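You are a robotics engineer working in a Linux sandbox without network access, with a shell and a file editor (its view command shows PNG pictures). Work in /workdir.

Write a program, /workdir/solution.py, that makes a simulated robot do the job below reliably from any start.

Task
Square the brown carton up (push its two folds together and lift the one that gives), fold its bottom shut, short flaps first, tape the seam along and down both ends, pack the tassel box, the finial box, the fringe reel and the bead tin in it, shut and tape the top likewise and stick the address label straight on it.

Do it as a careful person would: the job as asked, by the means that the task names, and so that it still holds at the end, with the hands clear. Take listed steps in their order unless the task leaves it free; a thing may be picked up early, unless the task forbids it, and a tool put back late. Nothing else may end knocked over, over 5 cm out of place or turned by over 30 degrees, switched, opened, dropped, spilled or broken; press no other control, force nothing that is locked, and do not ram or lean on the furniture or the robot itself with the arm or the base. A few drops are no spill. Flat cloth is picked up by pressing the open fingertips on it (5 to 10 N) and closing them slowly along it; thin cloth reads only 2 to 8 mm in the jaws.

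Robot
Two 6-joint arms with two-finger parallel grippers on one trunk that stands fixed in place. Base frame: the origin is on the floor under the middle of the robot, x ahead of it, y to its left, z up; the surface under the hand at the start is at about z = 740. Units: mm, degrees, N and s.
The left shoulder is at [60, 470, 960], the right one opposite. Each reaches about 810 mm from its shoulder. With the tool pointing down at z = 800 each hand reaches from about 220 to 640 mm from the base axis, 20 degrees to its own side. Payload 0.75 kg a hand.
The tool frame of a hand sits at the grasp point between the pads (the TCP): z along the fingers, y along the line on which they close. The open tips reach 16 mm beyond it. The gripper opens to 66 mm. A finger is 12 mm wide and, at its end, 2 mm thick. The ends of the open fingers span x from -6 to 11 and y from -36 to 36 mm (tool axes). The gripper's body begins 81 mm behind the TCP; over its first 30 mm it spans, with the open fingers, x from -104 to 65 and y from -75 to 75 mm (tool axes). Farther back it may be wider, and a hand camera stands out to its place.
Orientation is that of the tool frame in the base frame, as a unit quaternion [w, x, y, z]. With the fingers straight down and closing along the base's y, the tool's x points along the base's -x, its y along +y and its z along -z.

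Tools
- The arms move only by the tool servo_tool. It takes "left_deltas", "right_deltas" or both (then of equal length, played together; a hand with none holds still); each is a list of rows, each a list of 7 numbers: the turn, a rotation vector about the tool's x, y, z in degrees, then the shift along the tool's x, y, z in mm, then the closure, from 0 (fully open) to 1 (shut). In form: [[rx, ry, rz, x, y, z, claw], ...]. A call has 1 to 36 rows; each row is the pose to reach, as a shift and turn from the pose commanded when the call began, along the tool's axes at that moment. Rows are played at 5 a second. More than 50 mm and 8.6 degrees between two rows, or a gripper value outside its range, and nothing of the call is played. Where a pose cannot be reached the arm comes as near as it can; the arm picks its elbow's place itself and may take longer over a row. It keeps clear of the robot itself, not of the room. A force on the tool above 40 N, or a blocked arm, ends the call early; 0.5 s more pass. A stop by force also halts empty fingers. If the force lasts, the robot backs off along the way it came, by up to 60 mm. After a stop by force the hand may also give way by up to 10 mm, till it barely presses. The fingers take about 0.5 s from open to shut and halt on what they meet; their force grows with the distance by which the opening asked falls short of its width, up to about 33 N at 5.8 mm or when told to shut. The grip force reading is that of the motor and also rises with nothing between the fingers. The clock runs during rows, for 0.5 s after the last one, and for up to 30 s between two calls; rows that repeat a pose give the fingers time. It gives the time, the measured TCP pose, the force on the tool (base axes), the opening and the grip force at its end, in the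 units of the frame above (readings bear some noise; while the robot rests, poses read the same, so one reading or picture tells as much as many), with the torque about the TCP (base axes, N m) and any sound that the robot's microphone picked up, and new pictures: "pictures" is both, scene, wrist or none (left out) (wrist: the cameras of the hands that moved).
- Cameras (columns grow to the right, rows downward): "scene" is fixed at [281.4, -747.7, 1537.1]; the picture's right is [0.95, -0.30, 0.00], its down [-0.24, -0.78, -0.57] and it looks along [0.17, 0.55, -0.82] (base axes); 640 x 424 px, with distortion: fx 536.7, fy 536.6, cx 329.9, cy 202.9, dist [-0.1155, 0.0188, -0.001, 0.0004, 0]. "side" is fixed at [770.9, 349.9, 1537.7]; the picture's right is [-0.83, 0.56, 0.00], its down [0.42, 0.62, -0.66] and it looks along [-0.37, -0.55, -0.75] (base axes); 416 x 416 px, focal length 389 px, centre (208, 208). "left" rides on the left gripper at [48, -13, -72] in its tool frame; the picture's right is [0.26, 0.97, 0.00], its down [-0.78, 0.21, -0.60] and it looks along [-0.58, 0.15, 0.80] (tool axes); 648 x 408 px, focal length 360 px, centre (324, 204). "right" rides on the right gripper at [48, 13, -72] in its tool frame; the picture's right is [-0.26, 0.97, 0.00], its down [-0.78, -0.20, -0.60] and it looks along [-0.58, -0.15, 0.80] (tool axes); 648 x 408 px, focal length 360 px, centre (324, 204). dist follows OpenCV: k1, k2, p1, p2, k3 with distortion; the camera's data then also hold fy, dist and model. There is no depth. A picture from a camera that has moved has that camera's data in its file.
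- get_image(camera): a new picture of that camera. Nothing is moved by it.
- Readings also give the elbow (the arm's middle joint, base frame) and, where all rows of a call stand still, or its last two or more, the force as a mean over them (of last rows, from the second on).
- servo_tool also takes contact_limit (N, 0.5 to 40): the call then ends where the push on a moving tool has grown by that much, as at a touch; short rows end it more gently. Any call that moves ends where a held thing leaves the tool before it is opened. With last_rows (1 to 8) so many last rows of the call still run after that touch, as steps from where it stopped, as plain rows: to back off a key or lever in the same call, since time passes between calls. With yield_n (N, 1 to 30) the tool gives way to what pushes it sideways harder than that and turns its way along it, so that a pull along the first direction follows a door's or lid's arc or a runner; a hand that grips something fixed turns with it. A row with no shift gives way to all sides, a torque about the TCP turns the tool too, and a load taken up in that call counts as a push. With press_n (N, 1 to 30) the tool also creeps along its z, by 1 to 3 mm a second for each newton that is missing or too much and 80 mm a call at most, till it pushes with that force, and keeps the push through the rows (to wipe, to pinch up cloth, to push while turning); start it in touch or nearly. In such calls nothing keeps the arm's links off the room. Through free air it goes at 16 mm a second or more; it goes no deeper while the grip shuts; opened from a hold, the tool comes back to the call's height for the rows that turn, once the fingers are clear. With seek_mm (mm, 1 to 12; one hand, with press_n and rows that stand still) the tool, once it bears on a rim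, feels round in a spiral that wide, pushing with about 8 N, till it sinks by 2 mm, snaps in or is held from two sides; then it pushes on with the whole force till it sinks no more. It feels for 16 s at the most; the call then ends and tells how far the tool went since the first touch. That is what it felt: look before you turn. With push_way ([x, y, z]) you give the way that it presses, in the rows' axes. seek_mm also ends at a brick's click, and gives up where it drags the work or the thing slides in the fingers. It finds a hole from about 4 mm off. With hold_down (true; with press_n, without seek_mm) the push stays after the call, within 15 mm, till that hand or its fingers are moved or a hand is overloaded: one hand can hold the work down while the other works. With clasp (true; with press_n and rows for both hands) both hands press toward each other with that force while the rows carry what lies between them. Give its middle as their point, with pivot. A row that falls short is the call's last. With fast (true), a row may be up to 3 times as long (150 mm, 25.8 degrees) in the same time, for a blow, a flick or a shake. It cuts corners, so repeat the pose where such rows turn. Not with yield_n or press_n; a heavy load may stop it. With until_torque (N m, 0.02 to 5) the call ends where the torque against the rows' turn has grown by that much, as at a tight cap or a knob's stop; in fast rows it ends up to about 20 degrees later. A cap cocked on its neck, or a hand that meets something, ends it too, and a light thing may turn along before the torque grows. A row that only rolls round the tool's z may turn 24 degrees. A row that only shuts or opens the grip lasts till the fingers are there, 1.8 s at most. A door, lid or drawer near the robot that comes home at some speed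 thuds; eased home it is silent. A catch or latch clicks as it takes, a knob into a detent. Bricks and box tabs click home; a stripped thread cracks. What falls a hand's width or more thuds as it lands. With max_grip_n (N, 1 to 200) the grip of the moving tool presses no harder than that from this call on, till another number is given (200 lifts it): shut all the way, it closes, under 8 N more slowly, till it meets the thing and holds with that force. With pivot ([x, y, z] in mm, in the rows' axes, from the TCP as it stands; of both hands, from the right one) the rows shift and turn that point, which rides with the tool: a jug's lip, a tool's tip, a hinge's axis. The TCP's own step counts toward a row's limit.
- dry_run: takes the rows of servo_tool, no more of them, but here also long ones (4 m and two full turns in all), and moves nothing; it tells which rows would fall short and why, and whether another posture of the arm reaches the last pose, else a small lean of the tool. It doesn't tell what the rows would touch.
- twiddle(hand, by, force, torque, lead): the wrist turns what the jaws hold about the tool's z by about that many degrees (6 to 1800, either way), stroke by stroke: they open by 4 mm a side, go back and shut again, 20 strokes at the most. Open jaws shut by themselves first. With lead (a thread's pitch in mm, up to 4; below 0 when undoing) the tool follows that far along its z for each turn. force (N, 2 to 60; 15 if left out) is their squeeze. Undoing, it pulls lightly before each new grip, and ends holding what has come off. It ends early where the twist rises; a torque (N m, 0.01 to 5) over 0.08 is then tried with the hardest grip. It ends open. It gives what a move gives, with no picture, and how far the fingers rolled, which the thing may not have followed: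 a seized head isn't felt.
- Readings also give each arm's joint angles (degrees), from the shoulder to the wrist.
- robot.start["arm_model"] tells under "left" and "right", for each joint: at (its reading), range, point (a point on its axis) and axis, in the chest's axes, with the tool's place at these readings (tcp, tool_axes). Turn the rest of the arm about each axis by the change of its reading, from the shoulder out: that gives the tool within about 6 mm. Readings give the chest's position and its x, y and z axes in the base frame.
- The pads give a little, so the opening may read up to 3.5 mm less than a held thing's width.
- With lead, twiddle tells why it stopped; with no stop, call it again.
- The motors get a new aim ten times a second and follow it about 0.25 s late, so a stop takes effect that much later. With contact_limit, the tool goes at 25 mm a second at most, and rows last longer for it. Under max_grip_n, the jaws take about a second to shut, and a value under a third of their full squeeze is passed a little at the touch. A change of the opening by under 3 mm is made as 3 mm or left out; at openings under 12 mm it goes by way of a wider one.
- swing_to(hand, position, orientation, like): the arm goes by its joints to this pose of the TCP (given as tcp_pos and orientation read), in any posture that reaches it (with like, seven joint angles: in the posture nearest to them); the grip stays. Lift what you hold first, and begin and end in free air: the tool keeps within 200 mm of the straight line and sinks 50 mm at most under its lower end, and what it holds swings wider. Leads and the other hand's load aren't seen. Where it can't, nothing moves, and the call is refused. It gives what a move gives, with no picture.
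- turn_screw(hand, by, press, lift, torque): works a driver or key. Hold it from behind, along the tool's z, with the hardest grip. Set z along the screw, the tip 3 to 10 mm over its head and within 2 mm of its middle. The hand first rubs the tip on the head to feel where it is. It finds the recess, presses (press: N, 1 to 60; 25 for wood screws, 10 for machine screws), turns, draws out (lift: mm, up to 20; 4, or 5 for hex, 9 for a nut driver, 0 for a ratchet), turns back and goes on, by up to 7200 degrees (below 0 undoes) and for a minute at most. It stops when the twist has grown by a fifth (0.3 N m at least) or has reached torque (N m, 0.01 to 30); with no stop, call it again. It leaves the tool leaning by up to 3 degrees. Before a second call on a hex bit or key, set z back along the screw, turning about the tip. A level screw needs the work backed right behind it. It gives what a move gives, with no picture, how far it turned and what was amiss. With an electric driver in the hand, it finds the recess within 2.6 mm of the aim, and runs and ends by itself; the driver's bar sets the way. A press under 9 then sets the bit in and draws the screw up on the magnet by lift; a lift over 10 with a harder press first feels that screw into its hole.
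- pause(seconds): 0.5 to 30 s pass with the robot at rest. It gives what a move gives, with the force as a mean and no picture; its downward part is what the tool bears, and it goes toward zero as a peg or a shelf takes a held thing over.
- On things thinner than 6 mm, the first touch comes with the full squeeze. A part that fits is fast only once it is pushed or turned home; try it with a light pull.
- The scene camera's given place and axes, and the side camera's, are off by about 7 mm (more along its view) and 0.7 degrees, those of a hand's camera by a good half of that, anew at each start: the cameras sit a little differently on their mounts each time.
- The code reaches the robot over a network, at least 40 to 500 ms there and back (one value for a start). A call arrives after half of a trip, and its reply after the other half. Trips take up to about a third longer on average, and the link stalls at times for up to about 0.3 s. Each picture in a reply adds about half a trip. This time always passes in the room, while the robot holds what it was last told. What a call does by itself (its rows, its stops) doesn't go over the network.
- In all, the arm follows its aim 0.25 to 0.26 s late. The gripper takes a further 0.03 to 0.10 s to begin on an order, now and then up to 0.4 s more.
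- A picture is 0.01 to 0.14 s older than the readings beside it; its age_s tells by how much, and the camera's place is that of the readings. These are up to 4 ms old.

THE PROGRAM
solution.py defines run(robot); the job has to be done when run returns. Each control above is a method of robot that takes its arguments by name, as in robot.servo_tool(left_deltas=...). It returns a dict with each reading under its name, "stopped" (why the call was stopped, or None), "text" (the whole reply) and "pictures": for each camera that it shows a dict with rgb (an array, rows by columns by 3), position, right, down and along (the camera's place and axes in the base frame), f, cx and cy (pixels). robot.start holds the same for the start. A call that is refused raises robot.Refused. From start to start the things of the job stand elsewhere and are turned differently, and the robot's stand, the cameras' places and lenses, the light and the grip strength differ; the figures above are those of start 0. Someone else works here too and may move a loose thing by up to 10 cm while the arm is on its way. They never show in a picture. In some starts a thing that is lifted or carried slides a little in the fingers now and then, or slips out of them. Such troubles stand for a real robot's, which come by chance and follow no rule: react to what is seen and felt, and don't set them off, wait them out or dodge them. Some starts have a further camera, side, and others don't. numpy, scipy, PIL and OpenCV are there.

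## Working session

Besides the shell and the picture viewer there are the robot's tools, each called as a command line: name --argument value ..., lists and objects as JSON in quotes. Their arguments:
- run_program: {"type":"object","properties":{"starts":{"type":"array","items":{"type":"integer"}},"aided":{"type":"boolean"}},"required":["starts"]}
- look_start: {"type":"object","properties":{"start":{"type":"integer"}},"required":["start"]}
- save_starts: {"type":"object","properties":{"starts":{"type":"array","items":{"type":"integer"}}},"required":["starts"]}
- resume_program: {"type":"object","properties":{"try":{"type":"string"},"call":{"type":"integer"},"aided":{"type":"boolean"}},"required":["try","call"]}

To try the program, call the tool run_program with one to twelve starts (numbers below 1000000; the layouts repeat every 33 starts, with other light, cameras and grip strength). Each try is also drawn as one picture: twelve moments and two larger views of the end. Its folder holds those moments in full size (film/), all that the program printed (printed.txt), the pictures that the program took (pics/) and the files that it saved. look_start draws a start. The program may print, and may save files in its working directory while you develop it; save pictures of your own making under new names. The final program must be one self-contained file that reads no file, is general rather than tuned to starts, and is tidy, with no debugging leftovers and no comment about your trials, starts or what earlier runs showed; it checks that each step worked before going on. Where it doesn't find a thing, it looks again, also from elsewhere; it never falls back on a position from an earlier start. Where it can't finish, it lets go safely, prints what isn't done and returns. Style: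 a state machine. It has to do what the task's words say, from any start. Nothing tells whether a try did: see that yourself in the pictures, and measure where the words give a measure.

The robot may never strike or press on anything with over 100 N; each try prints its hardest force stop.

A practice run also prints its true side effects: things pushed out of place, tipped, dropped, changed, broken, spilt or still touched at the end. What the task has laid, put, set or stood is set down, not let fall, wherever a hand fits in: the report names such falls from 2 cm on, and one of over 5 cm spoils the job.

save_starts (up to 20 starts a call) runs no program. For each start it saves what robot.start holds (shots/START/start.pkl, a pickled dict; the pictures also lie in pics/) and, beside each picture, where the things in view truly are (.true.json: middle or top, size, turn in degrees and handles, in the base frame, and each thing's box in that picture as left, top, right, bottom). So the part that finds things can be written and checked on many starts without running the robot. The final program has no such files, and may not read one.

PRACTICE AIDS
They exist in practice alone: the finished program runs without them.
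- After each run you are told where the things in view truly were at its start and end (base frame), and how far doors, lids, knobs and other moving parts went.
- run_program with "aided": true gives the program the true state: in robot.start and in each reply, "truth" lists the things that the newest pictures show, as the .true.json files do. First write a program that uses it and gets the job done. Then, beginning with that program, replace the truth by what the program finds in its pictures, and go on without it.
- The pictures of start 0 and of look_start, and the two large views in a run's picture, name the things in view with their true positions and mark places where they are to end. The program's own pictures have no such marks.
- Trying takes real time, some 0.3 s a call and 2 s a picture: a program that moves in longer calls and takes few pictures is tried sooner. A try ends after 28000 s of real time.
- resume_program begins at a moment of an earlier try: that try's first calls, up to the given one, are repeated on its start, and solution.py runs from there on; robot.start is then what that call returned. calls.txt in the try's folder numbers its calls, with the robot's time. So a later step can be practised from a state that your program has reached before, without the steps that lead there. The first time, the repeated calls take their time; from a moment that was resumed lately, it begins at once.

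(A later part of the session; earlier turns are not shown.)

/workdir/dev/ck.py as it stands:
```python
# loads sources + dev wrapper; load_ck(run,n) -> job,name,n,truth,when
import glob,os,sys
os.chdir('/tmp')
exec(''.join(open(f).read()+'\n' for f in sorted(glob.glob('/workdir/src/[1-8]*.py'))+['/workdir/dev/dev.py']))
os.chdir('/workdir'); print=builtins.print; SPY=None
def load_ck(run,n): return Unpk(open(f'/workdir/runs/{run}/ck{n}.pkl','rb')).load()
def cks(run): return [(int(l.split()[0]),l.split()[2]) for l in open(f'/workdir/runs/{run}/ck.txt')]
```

View /workdir/runs/071_start15/film.png

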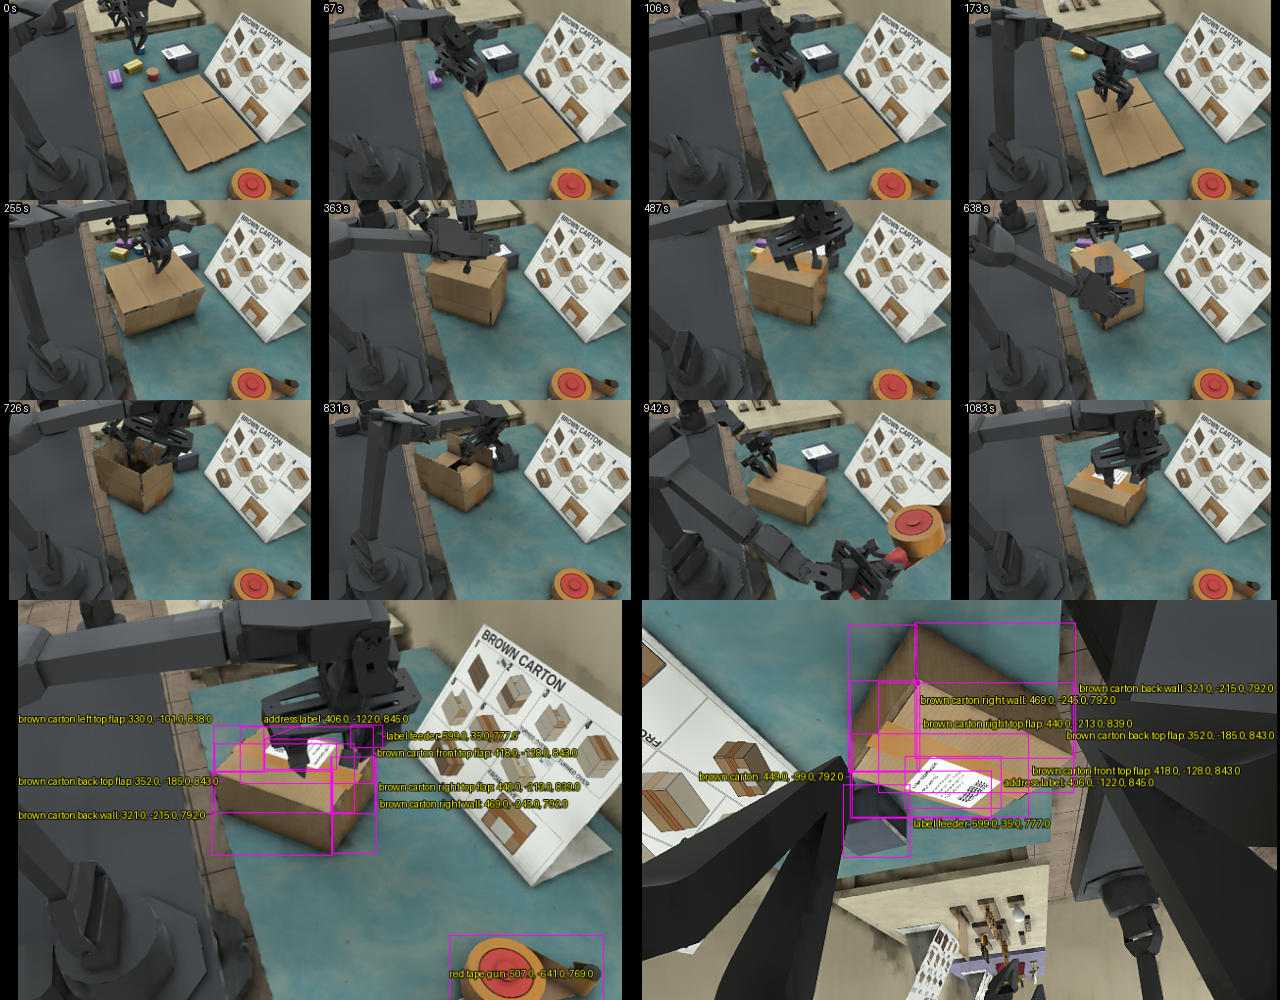

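```bash
cd /workdir && cat dev/dev.py | head -120; cat mk.sh; cat lg.sh; ls runs/071_start15/film | head -30
```

```text
# ---------------------------------------------------------------- dev wrapper (not part of the final program)
import pickle, glob, sys, traceback, builtins, time as _time
np.set_printoptions(precision=1,suppress=True,linewidth=200)
LOG=open('log.txt','a',buffering=1); REC=open('moves.pkl','ab',buffering=0)
def print(*a): builtins.print(f'[{SPY.n}]',*a,file=LOG)
TN={'label':'address label','carton':'brown carton','tape gun':'red tape gun',**{g:g for g in GOODS}}
STACK=[]; CFG=dict(fallback=False,stop=None,peek=True,calls=650,real=6000); T0=_time.time()
class Spy:
    def __init__(s,r): s.r=r; s.start=r.start; s.Refused=r.Refused; s.n=s.moved=0; s.t=0; s.truth={}; s.when={}; s.see(r.start)
    def see(s,r):
        s.t=r.get('time',s.t)
        if r.get('pictures'):
            T={t['name']:t for t in r.get('truth',[])}; I=T.get('brown carton inside')
            if I and 'brown carton' not in T:
                x,y,z=I['top']; h=heading(I['yaw']+90)
                for z0,k,zf,tilt in ((828.5,45,742,0),(748,86.75,792,90),(921,-86.75,876,90)):
                    if abs(z-z0)<2.6: T['brown carton']=dict(centre=[x+k*h[0],y+k*h[1],zf],yaw=I['yaw'],tilt=tilt)
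            for n,t in T.items(): s.truth[n]=t; s.when[n]=s.n
    def __getattr__(s,k):
        def f(**kw):
            s.n+=1
            if s.n>CFG['calls'] or _time.time()-T0>CFG['real']: print('LIMIT'); raise Stop
            try: r=getattr(s.r,k)(**kw)
            except s.Refused as e: print('   REFUSED',k,str(e)[:200]); raise
            s.see(r); s.last=r
            if k!='get_image': s.moved=s.n
            ex=[l for l in r['text'].split('\n') if not l.startswith(('time','left_','right_','chest','right joints','left joints','stops so far','taken'))]
            if ex: print('   !',STACK[-1:],[e[:150] for e in ex])
            return r
        return f
    def fresh(s): return {n:t for n,t in s.truth.items() if s.when.get(n,1e9)>=s.moved}
def keyed(fn):
    f=globals()[fn]
    def g(*a):
        l=f(*a); l.key=(fn,*a); return l
    globals()[fn]=g
keyed('lying_look'); keyed('sheet_look'); keyed('standing_look')
for _n,_l in LOOKS.items(): _l.key=('LOOKS',_n)
def look_of(k): return LOOKS[k[1]] if k[0]=='LOOKS' else globals()[k[0]](*k[1:])
class Pk(pickle.Pickler):
    def persistent_id(s,o):
        if isinstance(o,Look): return ('look',o.key)
        if isinstance(o,Spy): return ('spy',)
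        if isinstance(o,Shot): return ('none',)
        if isinstance(o,type) and globals().get(o.__name__) is o and o.__module__==Pose.__module__: return ('cls',o.__name__)
class Unpk(pickle.Unpickler):
    def persistent_load(s,k): return look_of(k[1]) if k[0]=='look' else SPY if k[0]=='spy' else None if k[0]=='none' else globals()[k[1]]
def true_carton(T):
    "(kind, x, y, yaw, wall, upper flaps by name)"
    F=T.get('brown carton')
    if not F: return None
    now={''.join(w[0] for w in n[13:].replace(' flap','').split()):t['now'] for n,t in T.items() if 'now' in t and n.startswith('brown')}
    wall=now.get('lw',now.get('rw',90)); yaw=wrap(F['yaw']+180-90)+90
    if F['tilt']<20: return 'lying',*F['centre'][:2],yaw,wall,now
    if abs(F['tilt']-90)>15: return 'tilted',*F['centre'][:2],yaw,wall,now
    end='bottom' if F['centre'][2]>835 else 'top'; c,s=cos_sin(wall)
    p=on_table(*F['centre'][:2],yaw)((-c*85,(s*85+1.75)*(1 if end=='top' else -1),0))
    return end,*p[:2].round(1).tolist(),yaw,wall,now
def say_carton(T):
    c=true_carton(T)
    return '? '+str(T.get('brown carton left wall',{}).get('now')) if not c else f'{c[0]} {c[1]:.0f} {c[2]:.0f} {c[3]:.0f} z{T["brown carton"]["centre"][2]:.0f} t{T["brown carton"]["tilt"]} '+' '.join(f'{k}={v:.0f}' for k,v in sorted(c[5].items()) if k not in('bw','rw'))
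def true_thing(name,T):
    if name=='carton':
        c=true_carton(T)
        if not c or c[0]=='tilted': return None
        if c[0]=='lying': t=Thing(lying_look(c[4],1),*c[1:4]); return t
        e=c[0][0]; f=[c[5].get(k+e,45) for k in 'flbr']; t=Thing(standing_look(c[0],(f[1]+f[3])/2,f[0],f[2]),*c[1:4]); return t
    u=T.get(TN[name])
    return u and Thing(LOOKS[name],*u['centre'][:2],wrap(u['yaw']+90*(name=='label')) if len(LOOKS[name].yaws)>1 else 0)
def off_truth(name,thing,T):
    u=true_thing(name,T)
    if not u or not thing: return u,None
    d=thing.values[:3]-u.values[:3]-(T.get('gauge') or {}).get('d',0); d[2]=wrap(d[2],180 if 'box' in name else 360)
    return u,d
_snap=snap
def snap(robot,arm):
    shot=_snap(robot,arm); shot.n=SPY.n; o=robot.other(arm); p=dict(SPY.last['pictures'][arm.name]); p.pop('rgb')
    pickle.dump(('shot',SPY.n,arm.name,arm.read,arm.errors.copy(),p,o.balls(o.read),SPY.fresh()),REC); return shot
_see=Scene.see
def see(s,name,shots,looks=None):
    exp=s[name].values.copy() if name in s.things else None; t0=_time.process_time()
    pickle.dump(('see',SPY.n,name,[h.n for h in shots],[l.key for l in looks or [LOOKS[name]]],exp,{n:(t.look.key,t.values.copy()) for n,t in s.things.items() if n!=name}),REC)
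    ok=_see(s,name,shots,looks); T=SPY.fresh(); u,d=off_truth(name,s[name] if ok else None,T)
    print(f'   see {name}',s[name].values if ok else 'NOT FOUND','off',d,f'cpu{_time.process_time()-t0:.1f}',say_carton(T) if name=='carton' else '')
    if u and (d is None or np.abs(d).max()>9 or len(u.values)!=len(s[name].values)):
        print('   VISION FAIL',name,u.values)
        if CFG['fallback']: s.note(name,u); return True
    return ok
Scene.see=see
_calibrate=calibrate
def calibrate(shots,arms):
    t0=_time.process_time(); seen=_calibrate(shots,arms)
    print(f'   calibrated cpu{_time.process_time()-t0:.0f}',{n:off_truth(n,t,SPY.truth)[1] for n,t in seen.items()}); pickle.dump({**{TN[n]:dict(centre=list(t.values[:2]),yaw=t.values[2]-{'carton':180,'label':90}.get(n,0)) for n,t in seen.items()},**SPY.truth},open('truth0.pkl','wb'))
    if 'brown carton' in SPY.truth: SPY.truth['gauge']=dict(d=off_truth('carton',seen['carton'],SPY.truth)[1])
    return seen
_move=Robot.move
def move(s,*legs,**kw):
    n0=SPY.n
    try: return _move(s,*legs,**kw)
    finally: pickle.dump(('move',SPY.n,tuple(STACK),sys._getframe(1).f_lineno,{h:dict(tip=a.pose((0,0,TIP)),goal=a.goal,lag=a.pose(a.point)-a.aimed(a.point),turn=rotvec_of(a.pose.R@a.aimed.R.T),F=a.force,push=a.push,gap=a.gap,q=a.read) for h,a in s.arms.items()}),REC)
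Robot.move=move
def peek(tag):
    if CFG['peek']:
        for c in ('scene','side'):
            if c in SPY.start.get('pictures',{}) or CFG.get('side'): SPY.get_image(camera=c)
        print(f'   after {tag}:',say_carton(SPY.fresh()))
def traced(owner,fn,look=False):
    f=getattr(owner,fn) if owner else globals()[fn]
    def g(*a,**k):
        STACK.append(fn)
        try: return f(*a,**k)
        finally:
            STACK.pop()
            if look: peek(fn)
    setattr(owner,fn,g) if owner else globals().__setitem__(fn,g)
for _f in 'drag_carton start_folds square_carton turn_carton slide_carton fold_short_flaps fold_long_flaps tape_seam stow take_label stick_label'.split(): traced(None,_f,True)
def with_shot(fn,opening):
    f=globals()[fn]
    def g(robot,*a):
        r=f(robot,*a)
#!/bin/bash
# mk.sh ['python line' | file].. : solution.py = sources + dev wrapper + extras
cd /workdir; (for f in src/[1-8]*.py dev/dev.py; do cat $f; echo; echo; done; for x in "$@"; do if [ -f "$x" ]; then cat "$x"; else echo "$x"; fi; done) > solution.py; python3 -m py_compile solution.py
#!/bin/bash
# lg.sh RUNDIR [grep -E pattern] [from call] [to call]: compact log
for d in /workdir/runs/$1; do echo "--- $(basename $d)"; awk -F'[][]' -v a=${3:-0} -v b=${4:-9999} '!/^\[/ || ($2>=a && $2<=b)' $d/log.txt | grep -E "${2:-.}" | sed -E "s/ [bflr][bt]=-?[012]( |$)/\1/g; s/ [bflr][bt]=-?[012]( |$)/\1/g; s/ z742 t0//; s/ z(876|792) t90//; s/ cpu[0-9.]+//; s/[]['(){},]//g; s/ \(the readings.*//; s/the commanded pose.*//; s/  */ /g; s/(off [-0-9. ]+) (lying|bottom|top) .*/\1/" | uniq | cut -c1-${W:-150}; done
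00_0s.png
01_67s.png
02_106s.png
03_173s.png
04_255s.png
05_363s.png
06_487s.png
07_638s.png
08_726s.png
09_831s.png
10_942s.png
11_1083s.png
```

```bash
cd /workdir && python3 dev/t2.py '071_*' 2>&1 | cut -c1-220; cat dev/t2.py; cat mv.py
```

```text
15 204 bot off [1.3 0.4 2.9] dtilt 0.2 -14r -13r -10rrrr -8srr -2s 0.68
15 259 bot off [ 3.3 -0.8 -1.9] dtilt 2.0 -14r -13r -12r -10rrr -8rrr -6r -4r -3r -2s 1.0
15 433 top off [-1.5 -1.7  0.3] dtilt 1.1 -15r -14sr -13r -10rrr -8rrr -6r -4r -3rsr -2s 1.0
16 175 bot off [-0.3 -0.8  0.9] dtilt 2.0 -14r -13r -12r -10rrr -8rrr -6r -4r -3r -2s 1.0
16 349 top off [-0.9 -0.4  1.5] dtilt 1.9 -15r -14r -13r -12r -10rr -8rrr -6r -4r -3rsr -2s 1.0
17 154 bot off [-2.5 -0.6 -6.1] dtilt 2.1 -14r -13r -10rr -9r -8rr -6r -4r -2s 1.0
17 326 top off [-1.9 -0.2 -4.5] dtilt 0.1 -15r -14r -12r -10sr -8srr -6r -4r -3r -2s 0.72
17 379 top off [-2.2  0.4 -4.3] dtilt 0.2 -15r -14srsr -13r -12r -10rrr -8rrr -6r -4r -3r -2s 1.0
19 151 bot off [6.  3.7 8.1] dtilt 2.2 -14r -13r -12r -10rrr -8rrr -6r -4r -3r -2s 1.0
19 322 top off [-0.   3.   9.9] dtilt 2.2 -15r -14sr -13r -10rr -8srrr -6r -4r -2s 0.89
19 373 top off [ 0.5  1.8 11.4] dtilt 1.3 -15rsr -14sr -13r -10rrr -8rrr -6r -4r -2s 1.0
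2 174 bot off [ 1.5 -6.6 -4.7] dtilt 3.2 -14r -13r -12r -10rrr -8rrr -6r -4r -2s 1.0
2 346 top off [ 0.1 -6.3 -1.7] dtilt 2.6 -15r -14sr -13r -10rrr -9r -8rrr -6r -4r -3sr -2s 1.0
20 166 bot off [ 2.9 -0.3  2. ] dtilt 1.3 -14r -13r -12r -10rrr -8rrr -6r -4r -3r -2s 1.0
20 342 top off [-1.7 -0.   2.8] dtilt 1.5 -15r -14sr -13r -12r -10rrr -8rrr -6r -4r -3rsr -2s 1.0
22 221 bot off [ 1.3  0.2 -3.7] dtilt 2.3 -14r -13r -10rrrr -8rrr -6r -4r -3r -2s 1.0
22 395 top off [ 1.2  1.7 -3.3] dtilt 2.1 -15r -14sr -13r -10rrr -8rrr -6r -4r -3sr -2s 1.0
4 185 bot off [-0.  -5.2 -5.3] dtilt 2.1 -14r -13r -12r -10rrr -8rrr -6r -4r -2s 1.0
4 373 top off [-0.6 -5.5 -5.9] dtilt 2.1 -15r -14sr -13r -12r -10rrr -8rrr -6r -4r -3rsr -2s 1.0
7 243 bot off [ 2.  -0.9 -0.5] dtilt 1.2 -14r -12rr -10rrr -8rrr -2s 0.89
7 298 bot off [ 3.5 -0.6 -6.9] dtilt 3.0 -14r -13r -10rrrr -8rrr -6r -2s 0.93
7 353 bot off [-0.  -1.  -2.7] dtilt 1.2 -14r -13r -10rrr -8rrr -6r -4r -2s 1.0
7 531 top off [ 1.7 -2.1 -2.4] dtilt 1.4 -15r -14sr -13r -10rrr -8rrr -6r -5r -4r -3sr -2s 1.0
8 185 bot off [ 1.4 -5.8  3.8] dtilt 2.4 -14r -13r -10rrrr -8rrr -6r -4r -3r -2s 1.0
8 359 top off [ 0.8 -6.3  3.7] dtilt 2.3 -15r -14sr -13r -10rrr -8rrr -6r -4r -3rsr -2s 1.0
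exec(open('/workdir/dev/ck.py').read())
for d in sorted(glob.glob('/workdir/runs/'+sys.argv[1])):
    run=os.path.basename(d); C=cks(run); log=open(d+'/log.txt').read().split('\n')
    for (a,s0),(n,s1) in zip(C,C[1:]):
        if s0=='tape' and s1=='put_gun_back' and n>a+15:
            job,_,_,T,W=load_ck(run,n); g=T.get('red tape gun'); arm=job.robot.right
            P=arm.pose@GUN_GRIP.inverse()
            L=[(int(l[1:l.index(']')]),l) for l in log if l.startswith('[')]
            snd=' '.join(f'{k-n}'+''.join(w[0] for w in l.split('heard: ')[1].strip("']").split(', ')) for k,l in L if a<k<=n and 'heard' in l)
            share=[l.split()[-1][:4] for k,l in L if k>n and 'tape_share' in l][:1]; wt=[l.split('wall_tilts')[1] for k,l in L if a<=k<=n and 'wall_tilts' in l][:1]
            print(run[9:],n,job.end[:3],*wt,'off',P.R.T@(vec(*g['centre'])-P.p),'dtilt %.1f'%(g.get('tilt')-np.degrees(np.arccos(P.R[2,2]))),snd,*share)
# mv.py RUNDIR first last [hands]: the recorded moves
import sys,pickle,glob,numpy as np
np.set_printoptions(precision=0,suppress=True,linewidth=200)
def recs(run):
    f=open(f"/workdir/runs/{run}/moves.pkl",'rb'); out=[]
    while True:
        try: out.append(pickle.load(f))
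        except EOFError: return out
I=lambda v:' '.join(f'{x:.0f}' for x in v)
if __name__=='__main__':
    a,b=map(int,sys.argv[2:4]); H=sys.argv[4] if len(sys.argv)>4 else 'lr'
    for r in recs(sys.argv[1]):
        if r[0]=='move' and a<=r[1]<=b:
            print(r[1],r[2][-1][:9] if r[2] else '',*(f"| {h[0]} {I(d['tip'])} lag {I(d['lag'])} F {I(d['F'])} g{d['gap']:.1f}" for h,d in r[4].items() if h[0] in H))
```

```bash
cd /workdir && cat src/20_arms.py
```

```text
# ---------------------------------------------------------------- arms

UPPER_ARM = vec(60, 0, 300)
FOREARM = 300.0
HAND_LENGTH = 199.7
TIP = 16.0
OPENING = 66.0
JOINT_LOW = vec(-175, -104, 11.3, -175, -105, -175)
JOINT_HIGH = vec(175, 70, 178, 175, 126, 175)
STRAIGHT = 10.0  # degrees of wrist bend, under which its two rolls cannot be told apart
GIVE = vec(0.67, 0.162, 0.165, 0.9, 0.62, 2.6)  # degrees that a joint yields to one N m
DRAG = vec(0.22, 0.55, 0.40, 0.11, 0.07, 0.27)  # degrees that it trails by its friction
HAND_BALLS = np.array([(0, 0, -180, 42), (0, 0, -140, 42), (-45, 0, -108, 36), (-78, 0, -108, 36), (44, 0, -84, 34),
                       *((0, y, -96, 26) for y in (-58, -20, 20, 58))])  # x, y, z, radius
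FINGER_BALLS = np.array([(0, 1, 10, 7), (0, 4, -10, 10), (0, 7, -35, 15), (0, 10, -62, 19)])
MARGIN = 30.0  # kept from everything on the way through free air


class Way:
    """A waypoint of one hand; what is left out stays, except the push, which ends."""

    def __init__(self, pose=None, gap=None, push=(0, 0, 0)):
        self.pose, self.gap, self.push = pose, gap, vec(*push)


def tip_at(point, axes):
    """The TCP pose that has the fingertips at a point."""
    return Pose(vec(*point) - TIP * axes[:, 2], axes)


def finely(poses):
    """A path of poses, in steps short enough to follow the wrist by."""
    steps = poses[:1]
    for start, end in zip(poses, poses[1:]):
        count = int(np.max(np.divide(start.apart(end), (40, 8)))) + 1
        steps += [start.blend(end, (i + 1) / count) for i in range(count)]
    return steps


class Arm:
    """One arm: its kinematics, the errors of its readings and what it was last told."""

    def __init__(self, name):
        self.name = name
        self.side = 1 if name == "right" else -1
        self.shoulder = vec(60, -470 * self.side, 960)
        self.errors = np.zeros(15)  # joint zeros, base shift, camera shift, camera turn
        self.read = self.sent = self.goal = None
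        self.astray = False  # the servo has fallen short, so that `sent` is not quite what it holds to
        self.gap = self.gap_goal = OPENING
        self.force = np.zeros(3)
        self.push = np.zeros(3)
        self.trail = np.zeros(6)
        self.empty()

    def empty(self):
        self.held = 0.0  # the width of what the fingers hold
        self.load = (0.0, np.zeros(3))  # weight in N and its place in the tool's axes
        self.point = vec(0, 0, TIP)  # where the hand, or what it holds, pushes
        self.carried = np.zeros((0, 4))  # balls round what it holds

    def chain(self, q):
        """Joint axes, points on them and the TCP pose of the ideal arm."""
        s = self.side
        base = rot_z(s * q[0])
        elbow = self.shoulder + base @ rot_y(q[1]) @ UPPER_ARM
        fore = base @ rot_y(q[1] + q[2])
        wrist = elbow + FOREARM * fore[:, 2]
        rolled = fore @ rot_z(s * q[3])
        tool = rolled @ rot_y(q[4]) @ rot_z(s * q[5])
        axes = np.array([s * UP, base[:, 1], base[:, 1], s * fore[:, 2], rolled[:, 1], s * tool[:, 2]])
        points = np.array([self.shoulder, self.shoulder, elbow, wrist, wrist, wrist])
        return axes, points, Pose(wrist + HAND_LENGTH * tool[:, 2], tool)

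    def forward(self, q):
        return self.chain(q)[2]

    def inverse(self, pose, near=None):
        """Joint angles of the ideal arm; beyond its reach, those of the stretched arm."""
        s = self.side
        w = pose.p - HAND_LENGTH * pose.R[:, 2] - self.shoulder
        upper = np.linalg.norm(UPPER_ARM)
        kink = np.degrees(np.arctan2(UPPER_ARM[0], UPPER_ARM[2]))
        c = (w @ w - upper ** 2 - FOREARM ** 2) / (2 * upper * FOREARM)
        bend = np.arccos(np.clip(c, -1, 1))
        lift = np.arctan2(np.hypot(w[0], w[1]), w[2])
        lift -= np.arctan2(FOREARM * np.sin(bend), upper + FOREARM * np.cos(bend))
        yaw, q2, q3 = azimuth(w), np.degrees(lift) - kink, np.degrees(bend) + kink
        m = (rot_z(yaw) @ rot_y(q2 + q3)).T @ pose.R
        q4, q6 = azimuth(m[:, 2]), azimuth((-m[2, 0], m[2, 1]))
        q5 = np.degrees(np.arccos(np.clip(m[2, 2], -1, 1)))
        both = [vec(s * yaw, q2, q3, s * q4, q5, s * q6),
                vec(s * yaw, q2, q3, s * wrap(q4 + 180), -q5, s * wrap(q6 + 180))]
        if near is None:
            return min(both, key=lambda q: abs(q[3]))
        for q in both:
            q[[3, 5]] = near[[3, 5]] + wrap(q[[3, 5]] - near[[3, 5]])
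        return min(both, key=lambda q: np.abs(q - near).sum())

    def true_pose(self, q, errors=None):
        errors = self.errors if errors is None else errors
        return self.forward(q + errors[:6]).shifted(errors[6:9])

    def joints_for(self, pose, near=None):
        """The joint readings at which the tool truly has this pose."""
        zeros = self.errors[:6]
        return self.inverse(pose.shifted(-self.errors[6:9]), None if near is None else near + zeros) - zeros

    def room(self, q):
        """Degrees left to the nearest joint limit; not over 0 if the arm is stretched out."""
        return min((q + self.errors[:6] - JOINT_LOW).min(), (q - JOINT_LOW).min(), (JOINT_HIGH - q).min())

    def postures(self, poses):
        """For each way of holding the wrist, the joint angles along a path of poses."""
        plain = self.joints_for(poses[0])
        flipped = plain * vec(1, 1, 1, 1, -1, 1) + vec(0, 0, 0, 180, 0, 180)
        flipped[[3, 5]] = wrap(flipped[[3, 5]])
        tracks = []
        for q in (plain, flipped):
            track = []
            for pose in poses:
                q = self.joints_for(pose, q)
                track.append(q)
            tracks.append(np.array(track))
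        return tracks

    def track_room(self, track):
        """Degrees left to the limits along a track; a wrist that rolls fast counts as a limit."""
        jerk = np.abs(np.diff(track[:, 3], prepend=track[0, 3])).max()
        return min(min(self.room(q) for q in track), 60 - jerk)

    def best_track(self, poses):
        """The roomier posture; of two with room enough, the nearer."""
        return max(self.postures(poses), key=lambda t: min(self.track_room(t), 20) - np.abs(t[0] - self.goal).max() / 100)

    def hover(self, q, height):
        """Joint angles that have the fingertips higher up, with the wrist held as it is."""
        def miss(bends):
            tip = self.true_pose(np.r_[q[0], bends, q[3:]])((0, 0, TIP)) - target
            return [tip[2], tip @ heading(self.side * q[0]) / 2, (bends[1] - q[2]) / 10]

        if height <= 0:
            return q
        target = self.true_pose(q)((0, 0, TIP)) + height * UP
        return np.r_[q[0], least_squares(miss, q[1:3], bounds=((-100, min(25, q[2] - 1)), (90, 180))).x, q[3:]]

    def balls(self, q):
        """Middles and radii of balls that cover the forearm, the hand and what it holds."""
        _, points, tool = self.chain(q + self.errors[:6])
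        finger = FINGER_BALLS + vec(0, self.gap_goal / 2, 0, 0)
        hand = np.vstack([HAND_BALLS, finger, finger * vec(1, -1, 1, 1), self.carried])
        middles = np.vstack([np.linspace(points[2], points[3], 7), tool(hand[:, :3])]) + self.errors[6:9]
        return middles, np.r_[np.full(7, 38), hand[:, 3]]

    @property
    def pose(self):
        return self.true_pose(self.read)

    @property
    def aimed(self):
        return self.true_pose(self.goal)

    @property
    def busy(self):
        return self.held > 0 or self.push.any()

    @property
    def lag(self):
        """How far the point at which the hand pushes lies from where it was sent."""
        return self.pose(self.point) - self.aimed(self.point)

    def command_for(self, q, trail, push):
        """The pose to ask for, so that the soft joints come to q and press with the push."""
        axes, points, tool = self.chain(q)
        shoulder, elbow, wrist = points[1:4]
        loads = [(1, -7.85 * UP, shoulder + 0.65 * (elbow - shoulder)),
                 (2, -3.14 * UP, elbow + 0.35 * (wrist - elbow)),
                 (3, -3.92 * UP, elbow + 0.85 * (wrist - elbow)),
                 (4, -1.08 * UP, wrist + 45 * tool.R[:, 2]),
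                 (5, -5.40 * UP, wrist + tool.R @ vec(-12, 0, 105)),
                 (5, -self.load[0] * UP, tool(self.load[1])),
                 (5, -push, tool(self.point))]
        torque = np.zeros(6)
        for last, force, place in loads:
            torque[:last + 1] += np.sum(np.cross(place - points, force) * axes, axis=1)[:last + 1] / 1000
        return self.forward(q - GIVE * torque + DRAG * trail)


class Robot:
    """Moves the hands along true poses in the base frame."""

    def __init__(self, link):
        self.link = link
        self.heard = []
        self.arms = {name: Arm(name) for name in HANDS}
        self.left, self.right = self.arms["left"], self.arms["right"]
        self.things = {"table": Solid(Pose(TABLE * UP), block((500, 0, -100), (4000, 4000, 200))),
                       "platform": Solid(Pose(TABLE * UP), block((0, 0, 43), (372, 1400, 100))),
                       "leaflet": Solid(Pose((610, -230, TABLE), rot_y(38)), block((100, 0, 150), (200, 500, 300)))}
        self.note(link.start)
        for arm in self.arms.values():
            arm.goal = arm.read

    def other(self, arm):
        return self.right if arm is self.left else self.left

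    def note(self, reply):
        for name, arm in self.arms.items():
            if name + "_tcp_pos" in reply:
                arm.read = np.delete(vec(*reply[name + "_joint angles"]), 2)
                arm.gap, arm.force = reply[name + "_finger_gap"], vec(*reply[name + "_ft_force"])
        for line in reply["text"].splitlines():
            if line.startswith("heard"):
                self.heard += re.findall(r"\w+", line)[1:]
        return reply

    def sounds(self):
        """What has been heard since the last asking."""
        heard, self.heard = self.heard, []
        return heard

    def swing(self, arm, q):
        """Goes by the joints through free air; also settles what the commanded pose is."""
        pose = arm.command_for(q, np.zeros(6), np.zeros(3))
        try:
            reply = self.link.swing_to(hand=arm.name, position=pose.p.tolist(), orientation=to_quaternion(pose.R),
                                       like=np.insert(q, 2, 0).tolist())
        except self.link.Refused as why:
            raise Trouble(f"the {arm.name} arm cannot swing: {why}")
        self.note(reply)
        arm.sent, arm.goal, arm.trail, arm.push, arm.astray = pose, q, np.zeros(6), np.zeros(3), False
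        if reply["stopped"]:
            self.halted()
            raise Trouble(reply["stopped"])

    def halted(self):
        """A stop leaves both hands commanded to stay where they are."""
        for arm in self.arms.values():
            arm.goal, arm.trail, arm.push = arm.read, np.zeros(6), np.zeros(3)
            arm.sent = arm.command_for(arm.read, arm.trail, arm.push)

    def plan(self, legs, speed, spin):
        """Rows of (joints, gap, push) for each hand that the legs name."""
        arms = [arm for arm in self.arms.values() if any(arm.name in leg for leg in legs)]
        now = {arm.name: (arm.goal, arm.gap_goal, arm.push) for arm in arms}
        rows = []
        for leg in legs:
            count, ends = leg.get("rows", 1), {}
            for arm in arms:
                q, gap, push = now[arm.name]
                way = leg.get(arm.name, Way(push=push))
                start = arm.true_pose(q)
                target = start if way.pose is None else way.pose
                by_joints = not isinstance(target, Pose)
                if by_joints:
                    track = [arm.true_pose(q + t * (target - q)) for t in np.linspace(0, 1, 9)]
                    shift, angle = 8 * np.max([a.apart(b) for a, b in zip(track, track[1:])], axis=0)
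                else:
                    shift, angle = start.apart(target)
                count = max(count, 5 * shift / leg.get("speed", speed), 5 * angle / leg.get("spin", spin))
                ends[arm.name] = (start, target, by_joints, gap if way.gap is None else way.gap, way.push)
            count = int(np.ceil(count - 1e-6))
            begin = dict(now)
            for t in np.arange(1, count + 1) / count:
                for arm in arms:
                    start, target, by_joints, gap, push = ends[arm.name]
                    q0, gap0, push0 = begin[arm.name]
                    if by_joints:
                        q = q0 + t * (target - q0)
                    else:
                        q = arm.joints_for(start.blend(target, t, arm.point), now[arm.name][0])
                    if (q < JOINT_LOW - 4).any() or (q > JOINT_HIGH + 2).any():
                        raise Trouble(f"the {arm.name} arm cannot reach {np.round(arm.true_pose(q).p)}")
                    now[arm.name] = (q, gap0 + t * (gap - gap0), push0 + t * (push - push0))
                rows.append(dict(now))
        return arms, rows

    def commands(self, arms, rows):
        """The poses and gaps to ask for, in steps that one row of the servo can take."""
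        steps, before = [], {arm.name: (arm.sent, arm.gap_goal) for arm in arms}
        for row in rows:
            after = {}
            for arm in arms:
                q, gap, push = row[arm.name]
                arm.trail = np.clip(arm.trail + (q - arm.goal) / (0.5 * DRAG), -1, 1)
                arm.goal, arm.gap_goal, arm.push = q, gap, push
                after[arm.name] = (arm.command_for(q, arm.trail, push), gap)
            shift, angle = np.max([before[name][0].apart(after[name][0]) for name in after], axis=0)
            count = int(max(shift / 48, angle / 8.3)) + 1
            steps += [{name: (before[name][0].blend(pose, (i + 1) / count), gap) for name, (pose, gap) in after.items()}
                      for i in range(count)]
            before = after
        return steps

    def move(self, *legs, speed=200.0, spin=37.0, **options):
        """Plays legs of the form {hand: Way}; a Way holds a pose or joint angles."""
        arms, rows = self.plan(legs, speed, spin)
        steps = self.commands(arms, rows)
        for first in range(0, len(steps), 36):
            deltas = {}
            for arm in arms:
                origin = arm.sent.inverse()
                deltas[arm.name + "_deltas"] = lines = []
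                for arm.sent, gap in (step[arm.name] for step in steps[first:first + 36]):
                    delta = origin @ arm.sent
                    lines.append([*rotvec_of(delta.R).tolist(), *delta.p.tolist(),
                                  float(np.clip(1 - gap / OPENING, 0, 1))])
            reply = self.note(self.link.servo_tool(**deltas, **options))
            if reply["stopped"]:
                self.halted()
                for arm in arms:
                    arm.gap_goal = OPENING * (1 - deltas[arm.name + "_deltas"][-1][-1])
            for arm in arms:
                arm.astray |= f"{arm.name} hand out of reach" in reply["text"]
                if arm.gap < arm.held - 13:
                    arm.empty()
                    raise Slip(f"the {arm.name} hand has lost what it held")
            if reply["stopped"]:
                raise Trouble(reply["stopped"])

    def clearance(self, arm, q, other_q=None, leave_out=()):
        """The least gap from an arm to the things in the room and to the other arm, if its joints are given."""
        middles, radii = arm.balls(q)
        gaps = [solid.distance(middles) for name, solid in self.things.items() if name not in leave_out]
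        if other_q is not None:
            theirs, their_radii = self.other(arm).balls(other_q)
            gaps.append((np.linalg.norm(middles[:, None] - theirs, axis=2) - their_radii).min(1))
        return (np.min(gaps, axis=0) - radii).min()

    def shortfall(self, routes):
        """By how much routes that are played together come too near to anything, except about their ends."""
        tracks = {name: np.vstack([np.linspace(a, b, 8 + 24 * (i == 2)) for i, (a, b) in enumerate(zip(route, route[1:]))])
                  for name, route in routes.items()}
        worst = 0.0
        for name, track in tracks.items():
            arm, other = self.arms[name], HANDS[name == "left"]
            others = tracks.get(other, [self.arms[other].goal] * len(track))
            gaps = vec(*(self.clearance(arm, q, other_q) for q, other_q in zip(track, others)))
            places = np.array([arm.forward(q).p for q in track])
            needed = [np.interp(np.linalg.norm(places - places[end], axis=1), (130, 230), (min(gaps[end] - 5, MARGIN), MARGIN))
                      for end in (0, -1)]
            worst = max(worst, (np.minimum(*needed) - gaps).max())
        return worst

    def route(self, arm, end):
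        """Joint angles on a way up, across and down that is no higher than need be."""
        routes = []
        for level in (TABLE, 830, 900, 980, 1060, 1140, 1220):
            rise, fall = (level - arm.true_pose(q)((0, 0, TIP))[2] for q in (arm.goal, end))
            route = [arm.goal, arm.hover(arm.goal, rise / 2), arm.hover(arm.goal, rise),
                     arm.hover(end, fall), arm.hover(end, fall / 2), end]
            routes.append((self.shortfall({arm.name: route}), route))
            if routes[-1][0] == 0:
                break
        return min(routes, key=lambda pair: pair[0])[1]

    def travel(self, **paths):
        """Takes each hand through free air to the start of its path, in a posture that suits the whole path."""
        self.reach({name: Way(self.arms[name].best_track(finely([way.pose for way in path]))[0], path[0].gap)
                    for name, path in paths.items()})

    def reach(self, leg):
        """Goes to joint angles; the servo cannot pass a straight wrist, so that bit is swung."""
        routes = {name: self.route(self.arms[name], way.pose) for name, way in leg.items()}
        if len(routes) > 1 and self.shortfall(routes) > 5:
            for name in sorted(routes, key=lambda name: self.shortfall({name: routes[name]})):
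                self.reach({name: leg[name]})
            return
        if self.shortfall(routes) > MARGIN - 5:
            raise Trouble(f"no free way for the {' and '.join(routes)} hand")
        legs = [{name: Way(route[i], leg[name].gap if i > 2 else None) for name, route in routes.items()
                 if i == 5 or (route[i] != route[i - 1]).any()} for i in range(1, 6)]
        before, beyond = {}, {}
        for name, (_, _, start, end, _, _) in routes.items():
            if start[4] * end[4] < 0 or min(abs(start[4]), abs(end[4])) < STRAIGHT - 1:
                span = end[4] - start[4] or 1e-3
                first, last = np.clip(sorted((bend - start[4]) / span for bend in (-STRAIGHT, STRAIGHT)), 0, 1)
                beyond[name] = start + last * (end - start)
                before[name] = Way(start + first * (end - start), leg[name].gap)
        if beyond:
            self.move(*filter(None, legs[:2]), {**legs[2], **before})
            for name, q in beyond.items():
                self.swing(self.arms[name], q)
            legs = legs[2:]
        self.move(*filter(None, legs))
        for arm in (self.arms[name] for name in leg if self.arms[name].astray):
            self.swing(arm, arm.goal)

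    def go(self, arm, *ways, **options):
        self.move(*({arm.name: way if isinstance(way, Way) else Way(way)} for way in ways), **options)

    def set_gap(self, arm, gap, rows=3, **options):
        self.move({arm.name: Way(gap=gap, push=arm.push)}, {"rows": rows}, **options)
```

```bash
cd /workdir && for a in "071_start15 188 202" "071_start17 310 324" "071_start19 306 320" "071_start16 333 347"; do echo "== $a"; python3 mv.py $a r; done; ./lg.sh 071_start7 . 135 260 | head -60
```

```text
== 071_start15 188 202
188 tape_seam | r 617 -357 991 lag 5 -1 -0 F 3 1 -0 g21.8
189 tape_seam | r 602 -346 987 lag -1 0 -2 F 8 -4 -7 g22.0
190 tape_seam | r 607 -349 995 lag -3 2 0 F -17 0 -8 g22.1
191 tape_seam | r 617 -357 1007 lag -2 3 -1 F -21 0 -8 g22.1
192 tape_seam | r 597 -339 1045 lag -0 1 -4 F 24 -3 -1 g22.1
193 tape_seam | r 487 -240 1131 lag -2 2 -4 F 12 4 2 g21.8
194 tape_seam | r 404 -165 1124 lag -1 0 -0 F 10 6 4 g21.8
195 tape_seam | r 404 -164 1125 lag -1 1 0 F 7 5 4 g21.8
196 tape_seam | r 285 -52 1116 lag -2 -0 -1 F -1 -12 -10 g21.8
197 tape_seam | r 167 52 1013 lag -3 1 0 F 3 -17 -4 g21.8
198 tape_seam | r 177 44 1008 lag 0 -2 -2 F -8 20 -8 g21.8
199 tape_seam | r 178 43 1005 lag 1 -2 0 F -8 21 -6 g21.8
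200 tape_seam | r 185 36 999 lag 1 -4 2 F -7 19 -6 g22.0
201 tape_seam | r 191 31 991 lag 1 -5 2 F -5 11 -7 g22.1
202 tape_seam | r 426 -183 1250 lag 3 -2 -1 F -10 -7 -17 g22.1
== 071_start17 310 324
310 tape_seam | r 616 -355 908 lag -0 -3 -0 F -18 3 -4 g21.8
311 tape_seam | r 605 -342 903 lag -3 1 -2 F 14 -5 -8 g21.9
312 tape_seam | r 608 -344 912 lag -3 3 0 F -14 -1 -3 g21.9
313 tape_seam | r 617 -350 927 lag -5 6 6 F -19 1 -2 g21.9
314 tape_seam | r 600 -337 962 lag -1 0 -3 F 21 -2 -6 g21.9
315 tape_seam | r 494 -232 1047 lag -2 1 -4 F 13 5 -2 g21.9
316 tape_seam | r 411 -155 1037 lag -3 -0 -4 F 8 5 -0 g21.8
317 tape_seam | r 410 -155 1037 lag -4 -0 -3 F 7 5 -1 g21.8
318 tape_seam | r 294 -44 1029 lag -1 -1 -2 F -2 -12 -7 g21.8
319 tape_seam | r 185 63 928 lag -1 0 -0 F 3 -17 -2 g21.8
320 tape_seam | r 191 57 925 lag -1 1 -2 F -7 13 -8 g21.8
321 tape_seam | r 193 56 926 lag 2 -1 5 F -6 10 -3 g21.8
322 tape_seam | r 199 50 914 lag 2 -3 2 F -6 20 -9 g21.9
323 tape_seam | r 204 45 907 lag 2 -2 3 F -7 20 -7 g21.9
324 tape_seam | r 433 -176 1162 lag 3 -3 -2 F -8 -6 -13 g21.9
== 071_start19 306 320
306 tape_seam | r 611 -348 906 lag -4 1 -1 F -16 2 -3 g22.0
307 tape_seam | r 602 -340 901 lag -4 -0 -3 F 5 -4 -10 g22.0
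308 tape_seam | r 606 -340 912 lag -3 3 1 F -14 -2 -4 g22.0
309 tape_seam | r 615 -349 925 lag -3 3 1 F -16 -1 -4 g22.0
310 tape_seam | r 596 -335 962 lag -2 -2 -3 F 20 -1 -5 g22.0
311 tape_seam | r 491 -231 1050 lag -1 -2 -1 F 12 4 -1 g22.0
312 tape_seam | r 408 -152 1037 lag -3 1 -4 F 7 6 -1 g22.0
313 tape_seam | r 406 -152 1037 lag -5 0 -4 F 6 4 -1 g22.0
314 tape_seam | r 292 -42 1029 lag 1 -2 -2 F -1 -11 -6 g22.0
315 tape_seam | r 181 64 928 lag -0 -2 0 F 5 -16 -1 g22.0
316 tape_seam | r 189 58 924 lag 0 -2 -1 F -6 14 -8 g22.0
317 tape_seam | r 189 56 922 lag 0 -3 2 F -8 21 -8 g22.0
318 tape_seam | r 197 49 914 lag 1 -5 1 F -6 20 -9 g22.0
319 tape_seam | r 204 43 907 lag 2 -5 2 F -8 18 -9 g22.2
320 tape_seam | r 431 -172 1163 lag 4 -4 -2 F -8 -6 -12 g22.2
== 071_start16 333 347
333 tape_seam | r 603 -360 906 lag 1 -1 -0 F -7 1 -3 g21.8
334 tape_seam | r 590 -348 903 lag -3 1 -2 F 15 -5 -8 g21.8
335 tape_seam | r 594 -351 912 lag -3 2 0 F -10 -1 -4 g21.8
336 tape_seam | r 601 -358 927 lag -5 5 6 F -10 -0 -1 g21.8
337 tape_seam | r 585 -343 963 lag -1 0 -2 F 15 -3 -8 g21.8
338 tape_seam | r 485 -232 1047 lag -3 1 -4 F 11 4 -2 g21.8
339 tape_seam | r 405 -150 1037 lag -5 2 -3 F 3 0 -1 g21.8
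340 tape_seam | r 405 -151 1038 lag -5 1 -3 F 2 0 -2 g21.8
341 tape_seam | r 296 -34 1028 lag -1 -1 -3 F -2 -9 -6 g21.8
342 tape_seam | r 191 78 928 lag -2 -1 1 F 3 -19 -2 g21.8
343 tape_seam | r 198 72 924 lag -1 -0 -3 F -5 20 -10 g21.8
344 tape_seam | r 201 72 925 lag 1 -1 4 F -4 11 -4 g21.8
345 tape_seam | r 207 66 912 lag 2 -2 0 F -5 22 -8 g21.8
346 tape_seam | r 211 59 905 lag 1 -3 0 F -5 20 -8 g21.8
347 tape_seam | r 428 -171 1164 lag 3 -0 -1 F -5 -4 -10 g21.8
--- 071_start7
143 feel_handle -1.968365041470065
147 ! take_gun stopped in row 6 right hand: the held thing left the tool; 
147 tape: the right hand has lost what it held
152 == tape bottom t=322
152 == put_gun_back bottom t=322
156 see tape gun 473.4 -523. 22.5 off 0.2 0.4 -0.6 
159 see tape gun 474. -522.8 22.4 off 0.8 0.6 -0.7 
168 feel_handle -1.8061713543953601
178 == check_tape bottom t=366
182 see carton 407.3 -113.5 124.3 90.6 93.2 90.1 90.2 90. off -1.6 1.4 0.2
182 is_shut False
182 see carton 407.3 -113.4 124.2 90.5 52. 90.1 53.9 90. off -1.5 1.5 0.1
182 == fold_long bottom t=375
188 after slide_carton: bottom 379 -147 131 bb=49 fb=53 lb=91 lw=88 rb=89
193 see carton 379.3 -146.7 131.1 92.3 53.9 90. 54.2 90. off -0.6 1.4 0.
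203 after fold_long_flaps: bottom 383 -159 135 bb=90 bt=-5 fb=90 lb=91 lw=91 rb=90
203 == tape bottom t=428
207 see carton 381.6 -161.2 134.7 88.7 89.3 90. 90. 88.5 off -2.7 -0.5 -0.4
207 is_shut True
207 see carton 381.5 -161.2 134.7 88.7 89.3 90. 90. 88.9 off -2.8 -0.4 -0.4
211 see tape gun 488. -525. -4.3 off 0.8 -0.6 -0.4 
221 feel_handle -2.3168951638494946
229 ! tape_seam heard: rip
231 ! tape_seam heard: rip rip
233 ! tape_seam heard: rip rip rip
235 ! tape_seam heard: rip rip rip
241 ! tape_seam heard: snap
243 after tape_seam: bottom 389 -153 135 bb=90 fb=90 lb=91 lw=91 rb=91
243 tape_seam False
243 == put_gun_back bottom t=516
250 == check_tape bottom t=537
254 see carton 388.8 -153.9 135.2 88.5 91. 90. 87. 90. off -1.6 0.9 0.
254 is_shut True
254 see carton 388.7 -153.9 135.2 88.6 91.1 90. 87.1 90. off -1.6 0.9 0.1
256 tape_share 0.896551724137931
258 == tape bottom t=555
```

```bash
cd /workdir && cat dev/t4.py; python3 dev/t4.py 071_start15:217 071_start17:338 071_start19:334 071_start7:256 071_start7:311 071_start16:361 2>&1 | tail
```

```text
# t4.py RUN:call .. : rectified views of the seam with the votes
exec(open('/workdir/dev/off.py').read())
rows=[]
for a in sys.argv[1:]:
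    run,n=a.split(':'); n=int(n); S,sees=load_run(run); see=[s for s in sees if s[1]==n and s[2]=='carton'][-1]; shots=[S[k] for k in see[3]]
    look=look_of(see[4][0]); t=locate(shots,[look],others_of(see),see[5][:3]); seam=seam_of(stance_of(look.up,*t.values[:4]))
    s=np.arange(-185,185.,.6)[None,:]+np.zeros((200,1)); y=np.linspace(60,-60,200)[:,None]+0*s; e=LENGTH/2+CARD
    P=seam(np.stack([np.clip(s,-e,e),y,CARD-np.maximum(np.abs(s)-e,0)],-1))
    rows.append(np.hstack([(sh.colours(sh.project(P))[...,::-1]*255).astype(np.uint8) for sh in shots]))
    print(a,tape_share(shots,seam),[round(float(unit(seam.inverse()(sh.camera().p)-(k*e,0,-25))[0]*k),2) for sh in shots for k in (-1,1)])
cv2.imwrite('/workdir/v/a.png',np.vstack(rows))
Traceback (most recent call last):
  File "/workdir/dev/t4.py", line 5, in <module>
    run,n=a.split(':'); n=int(n); S,sees=load_run(run); see=[s for s in sees if s[1]==n and s[2]=='carton'][-1]; shots=[S[k] for k in see[3]]
                                                            ~~~~~~~~~~~~~~~~~~~~~~~~~~~~~~~~~~~~~~~~~~~~~~~^^^^
IndexError: list index out of range
```

```bash
cd /workdir && for r in 15 17 19 7 16; do echo $r $(./lg.sh 071_start$r 'is_shut|tape_share' | tr '\n' ';'); done
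```

```text
15 --- 071_start15;169 is_shut True;215 is_shut True;217 tape_share 0.6896551724137931;223 is_shut True;270 is_shut True;272 tape_share 1.0;292 tape_share 1.0;292 tape_share 0.13793103448275862;397 is_shut True;443 is_shut True;445 tape_share 1.0;
17 --- 071_start17;119 is_shut True;164 is_shut True;166 tape_share 1.0;186 tape_share 1.0;186 tape_share 0.06896551724137931;291 is_shut True;336 is_shut True;338 tape_share 0.7241379310344828;344 is_shut True;389 is_shut True;391 tape_share 1.0;
19 --- 071_start19;117 is_shut True;162 is_shut True;164 tape_share 1.0;184 tape_share 1.0;289 is_shut True;332 is_shut True;334 tape_share 0.896551724137931;340 is_shut True;383 is_shut True;385 tape_share 1.0;
7 --- 071_start7;129 is_shut True;182 is_shut False;207 is_shut True;254 is_shut True;256 tape_share 0.896551724137931;262 is_shut True;309 is_shut True;311 tape_share 0.9310344827586207;317 is_shut True;364 is_shut True;366 tape_share 1.0;386 tape_share 1.0;386 tape_share 0.06896551724137931;495 is_shut True;542 is_shut True;544 tape_share 1.0;
16 --- 071_start16;139 is_shut True;186 is_shut True;188 tape_share 1.0;208 tape_share 1.0;208 tape_share 0.13793103448275862;313 is_shut True;359 is_shut True;361 tape_share 1.0;
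```

```bash
cd /workdir && python3 dev/t4.py 071_start15:215 071_start17:336 071_start19:332 071_start7:254 071_start7:309 071_start16:359 2>&1 | tail
```

```text
071_start15:215 0.6153846153846154 [-0.72, 0.37, 0.2, -0.62]
071_start17:336 0.6923076923076923 [-0.72, 0.36, 0.21, -0.62]
071_start19:332 0.8846153846153846 [-0.71, 0.36, 0.23, -0.63]
071_start7:254 0.8846153846153846 [-0.74, 0.39, 0.23, -0.64]
071_start7:309 0.9230769230769231 [-0.73, 0.39, 0.24, -0.65]
071_start16:359 1.0 [-0.73, 0.39, 0.25, -0.64]
```

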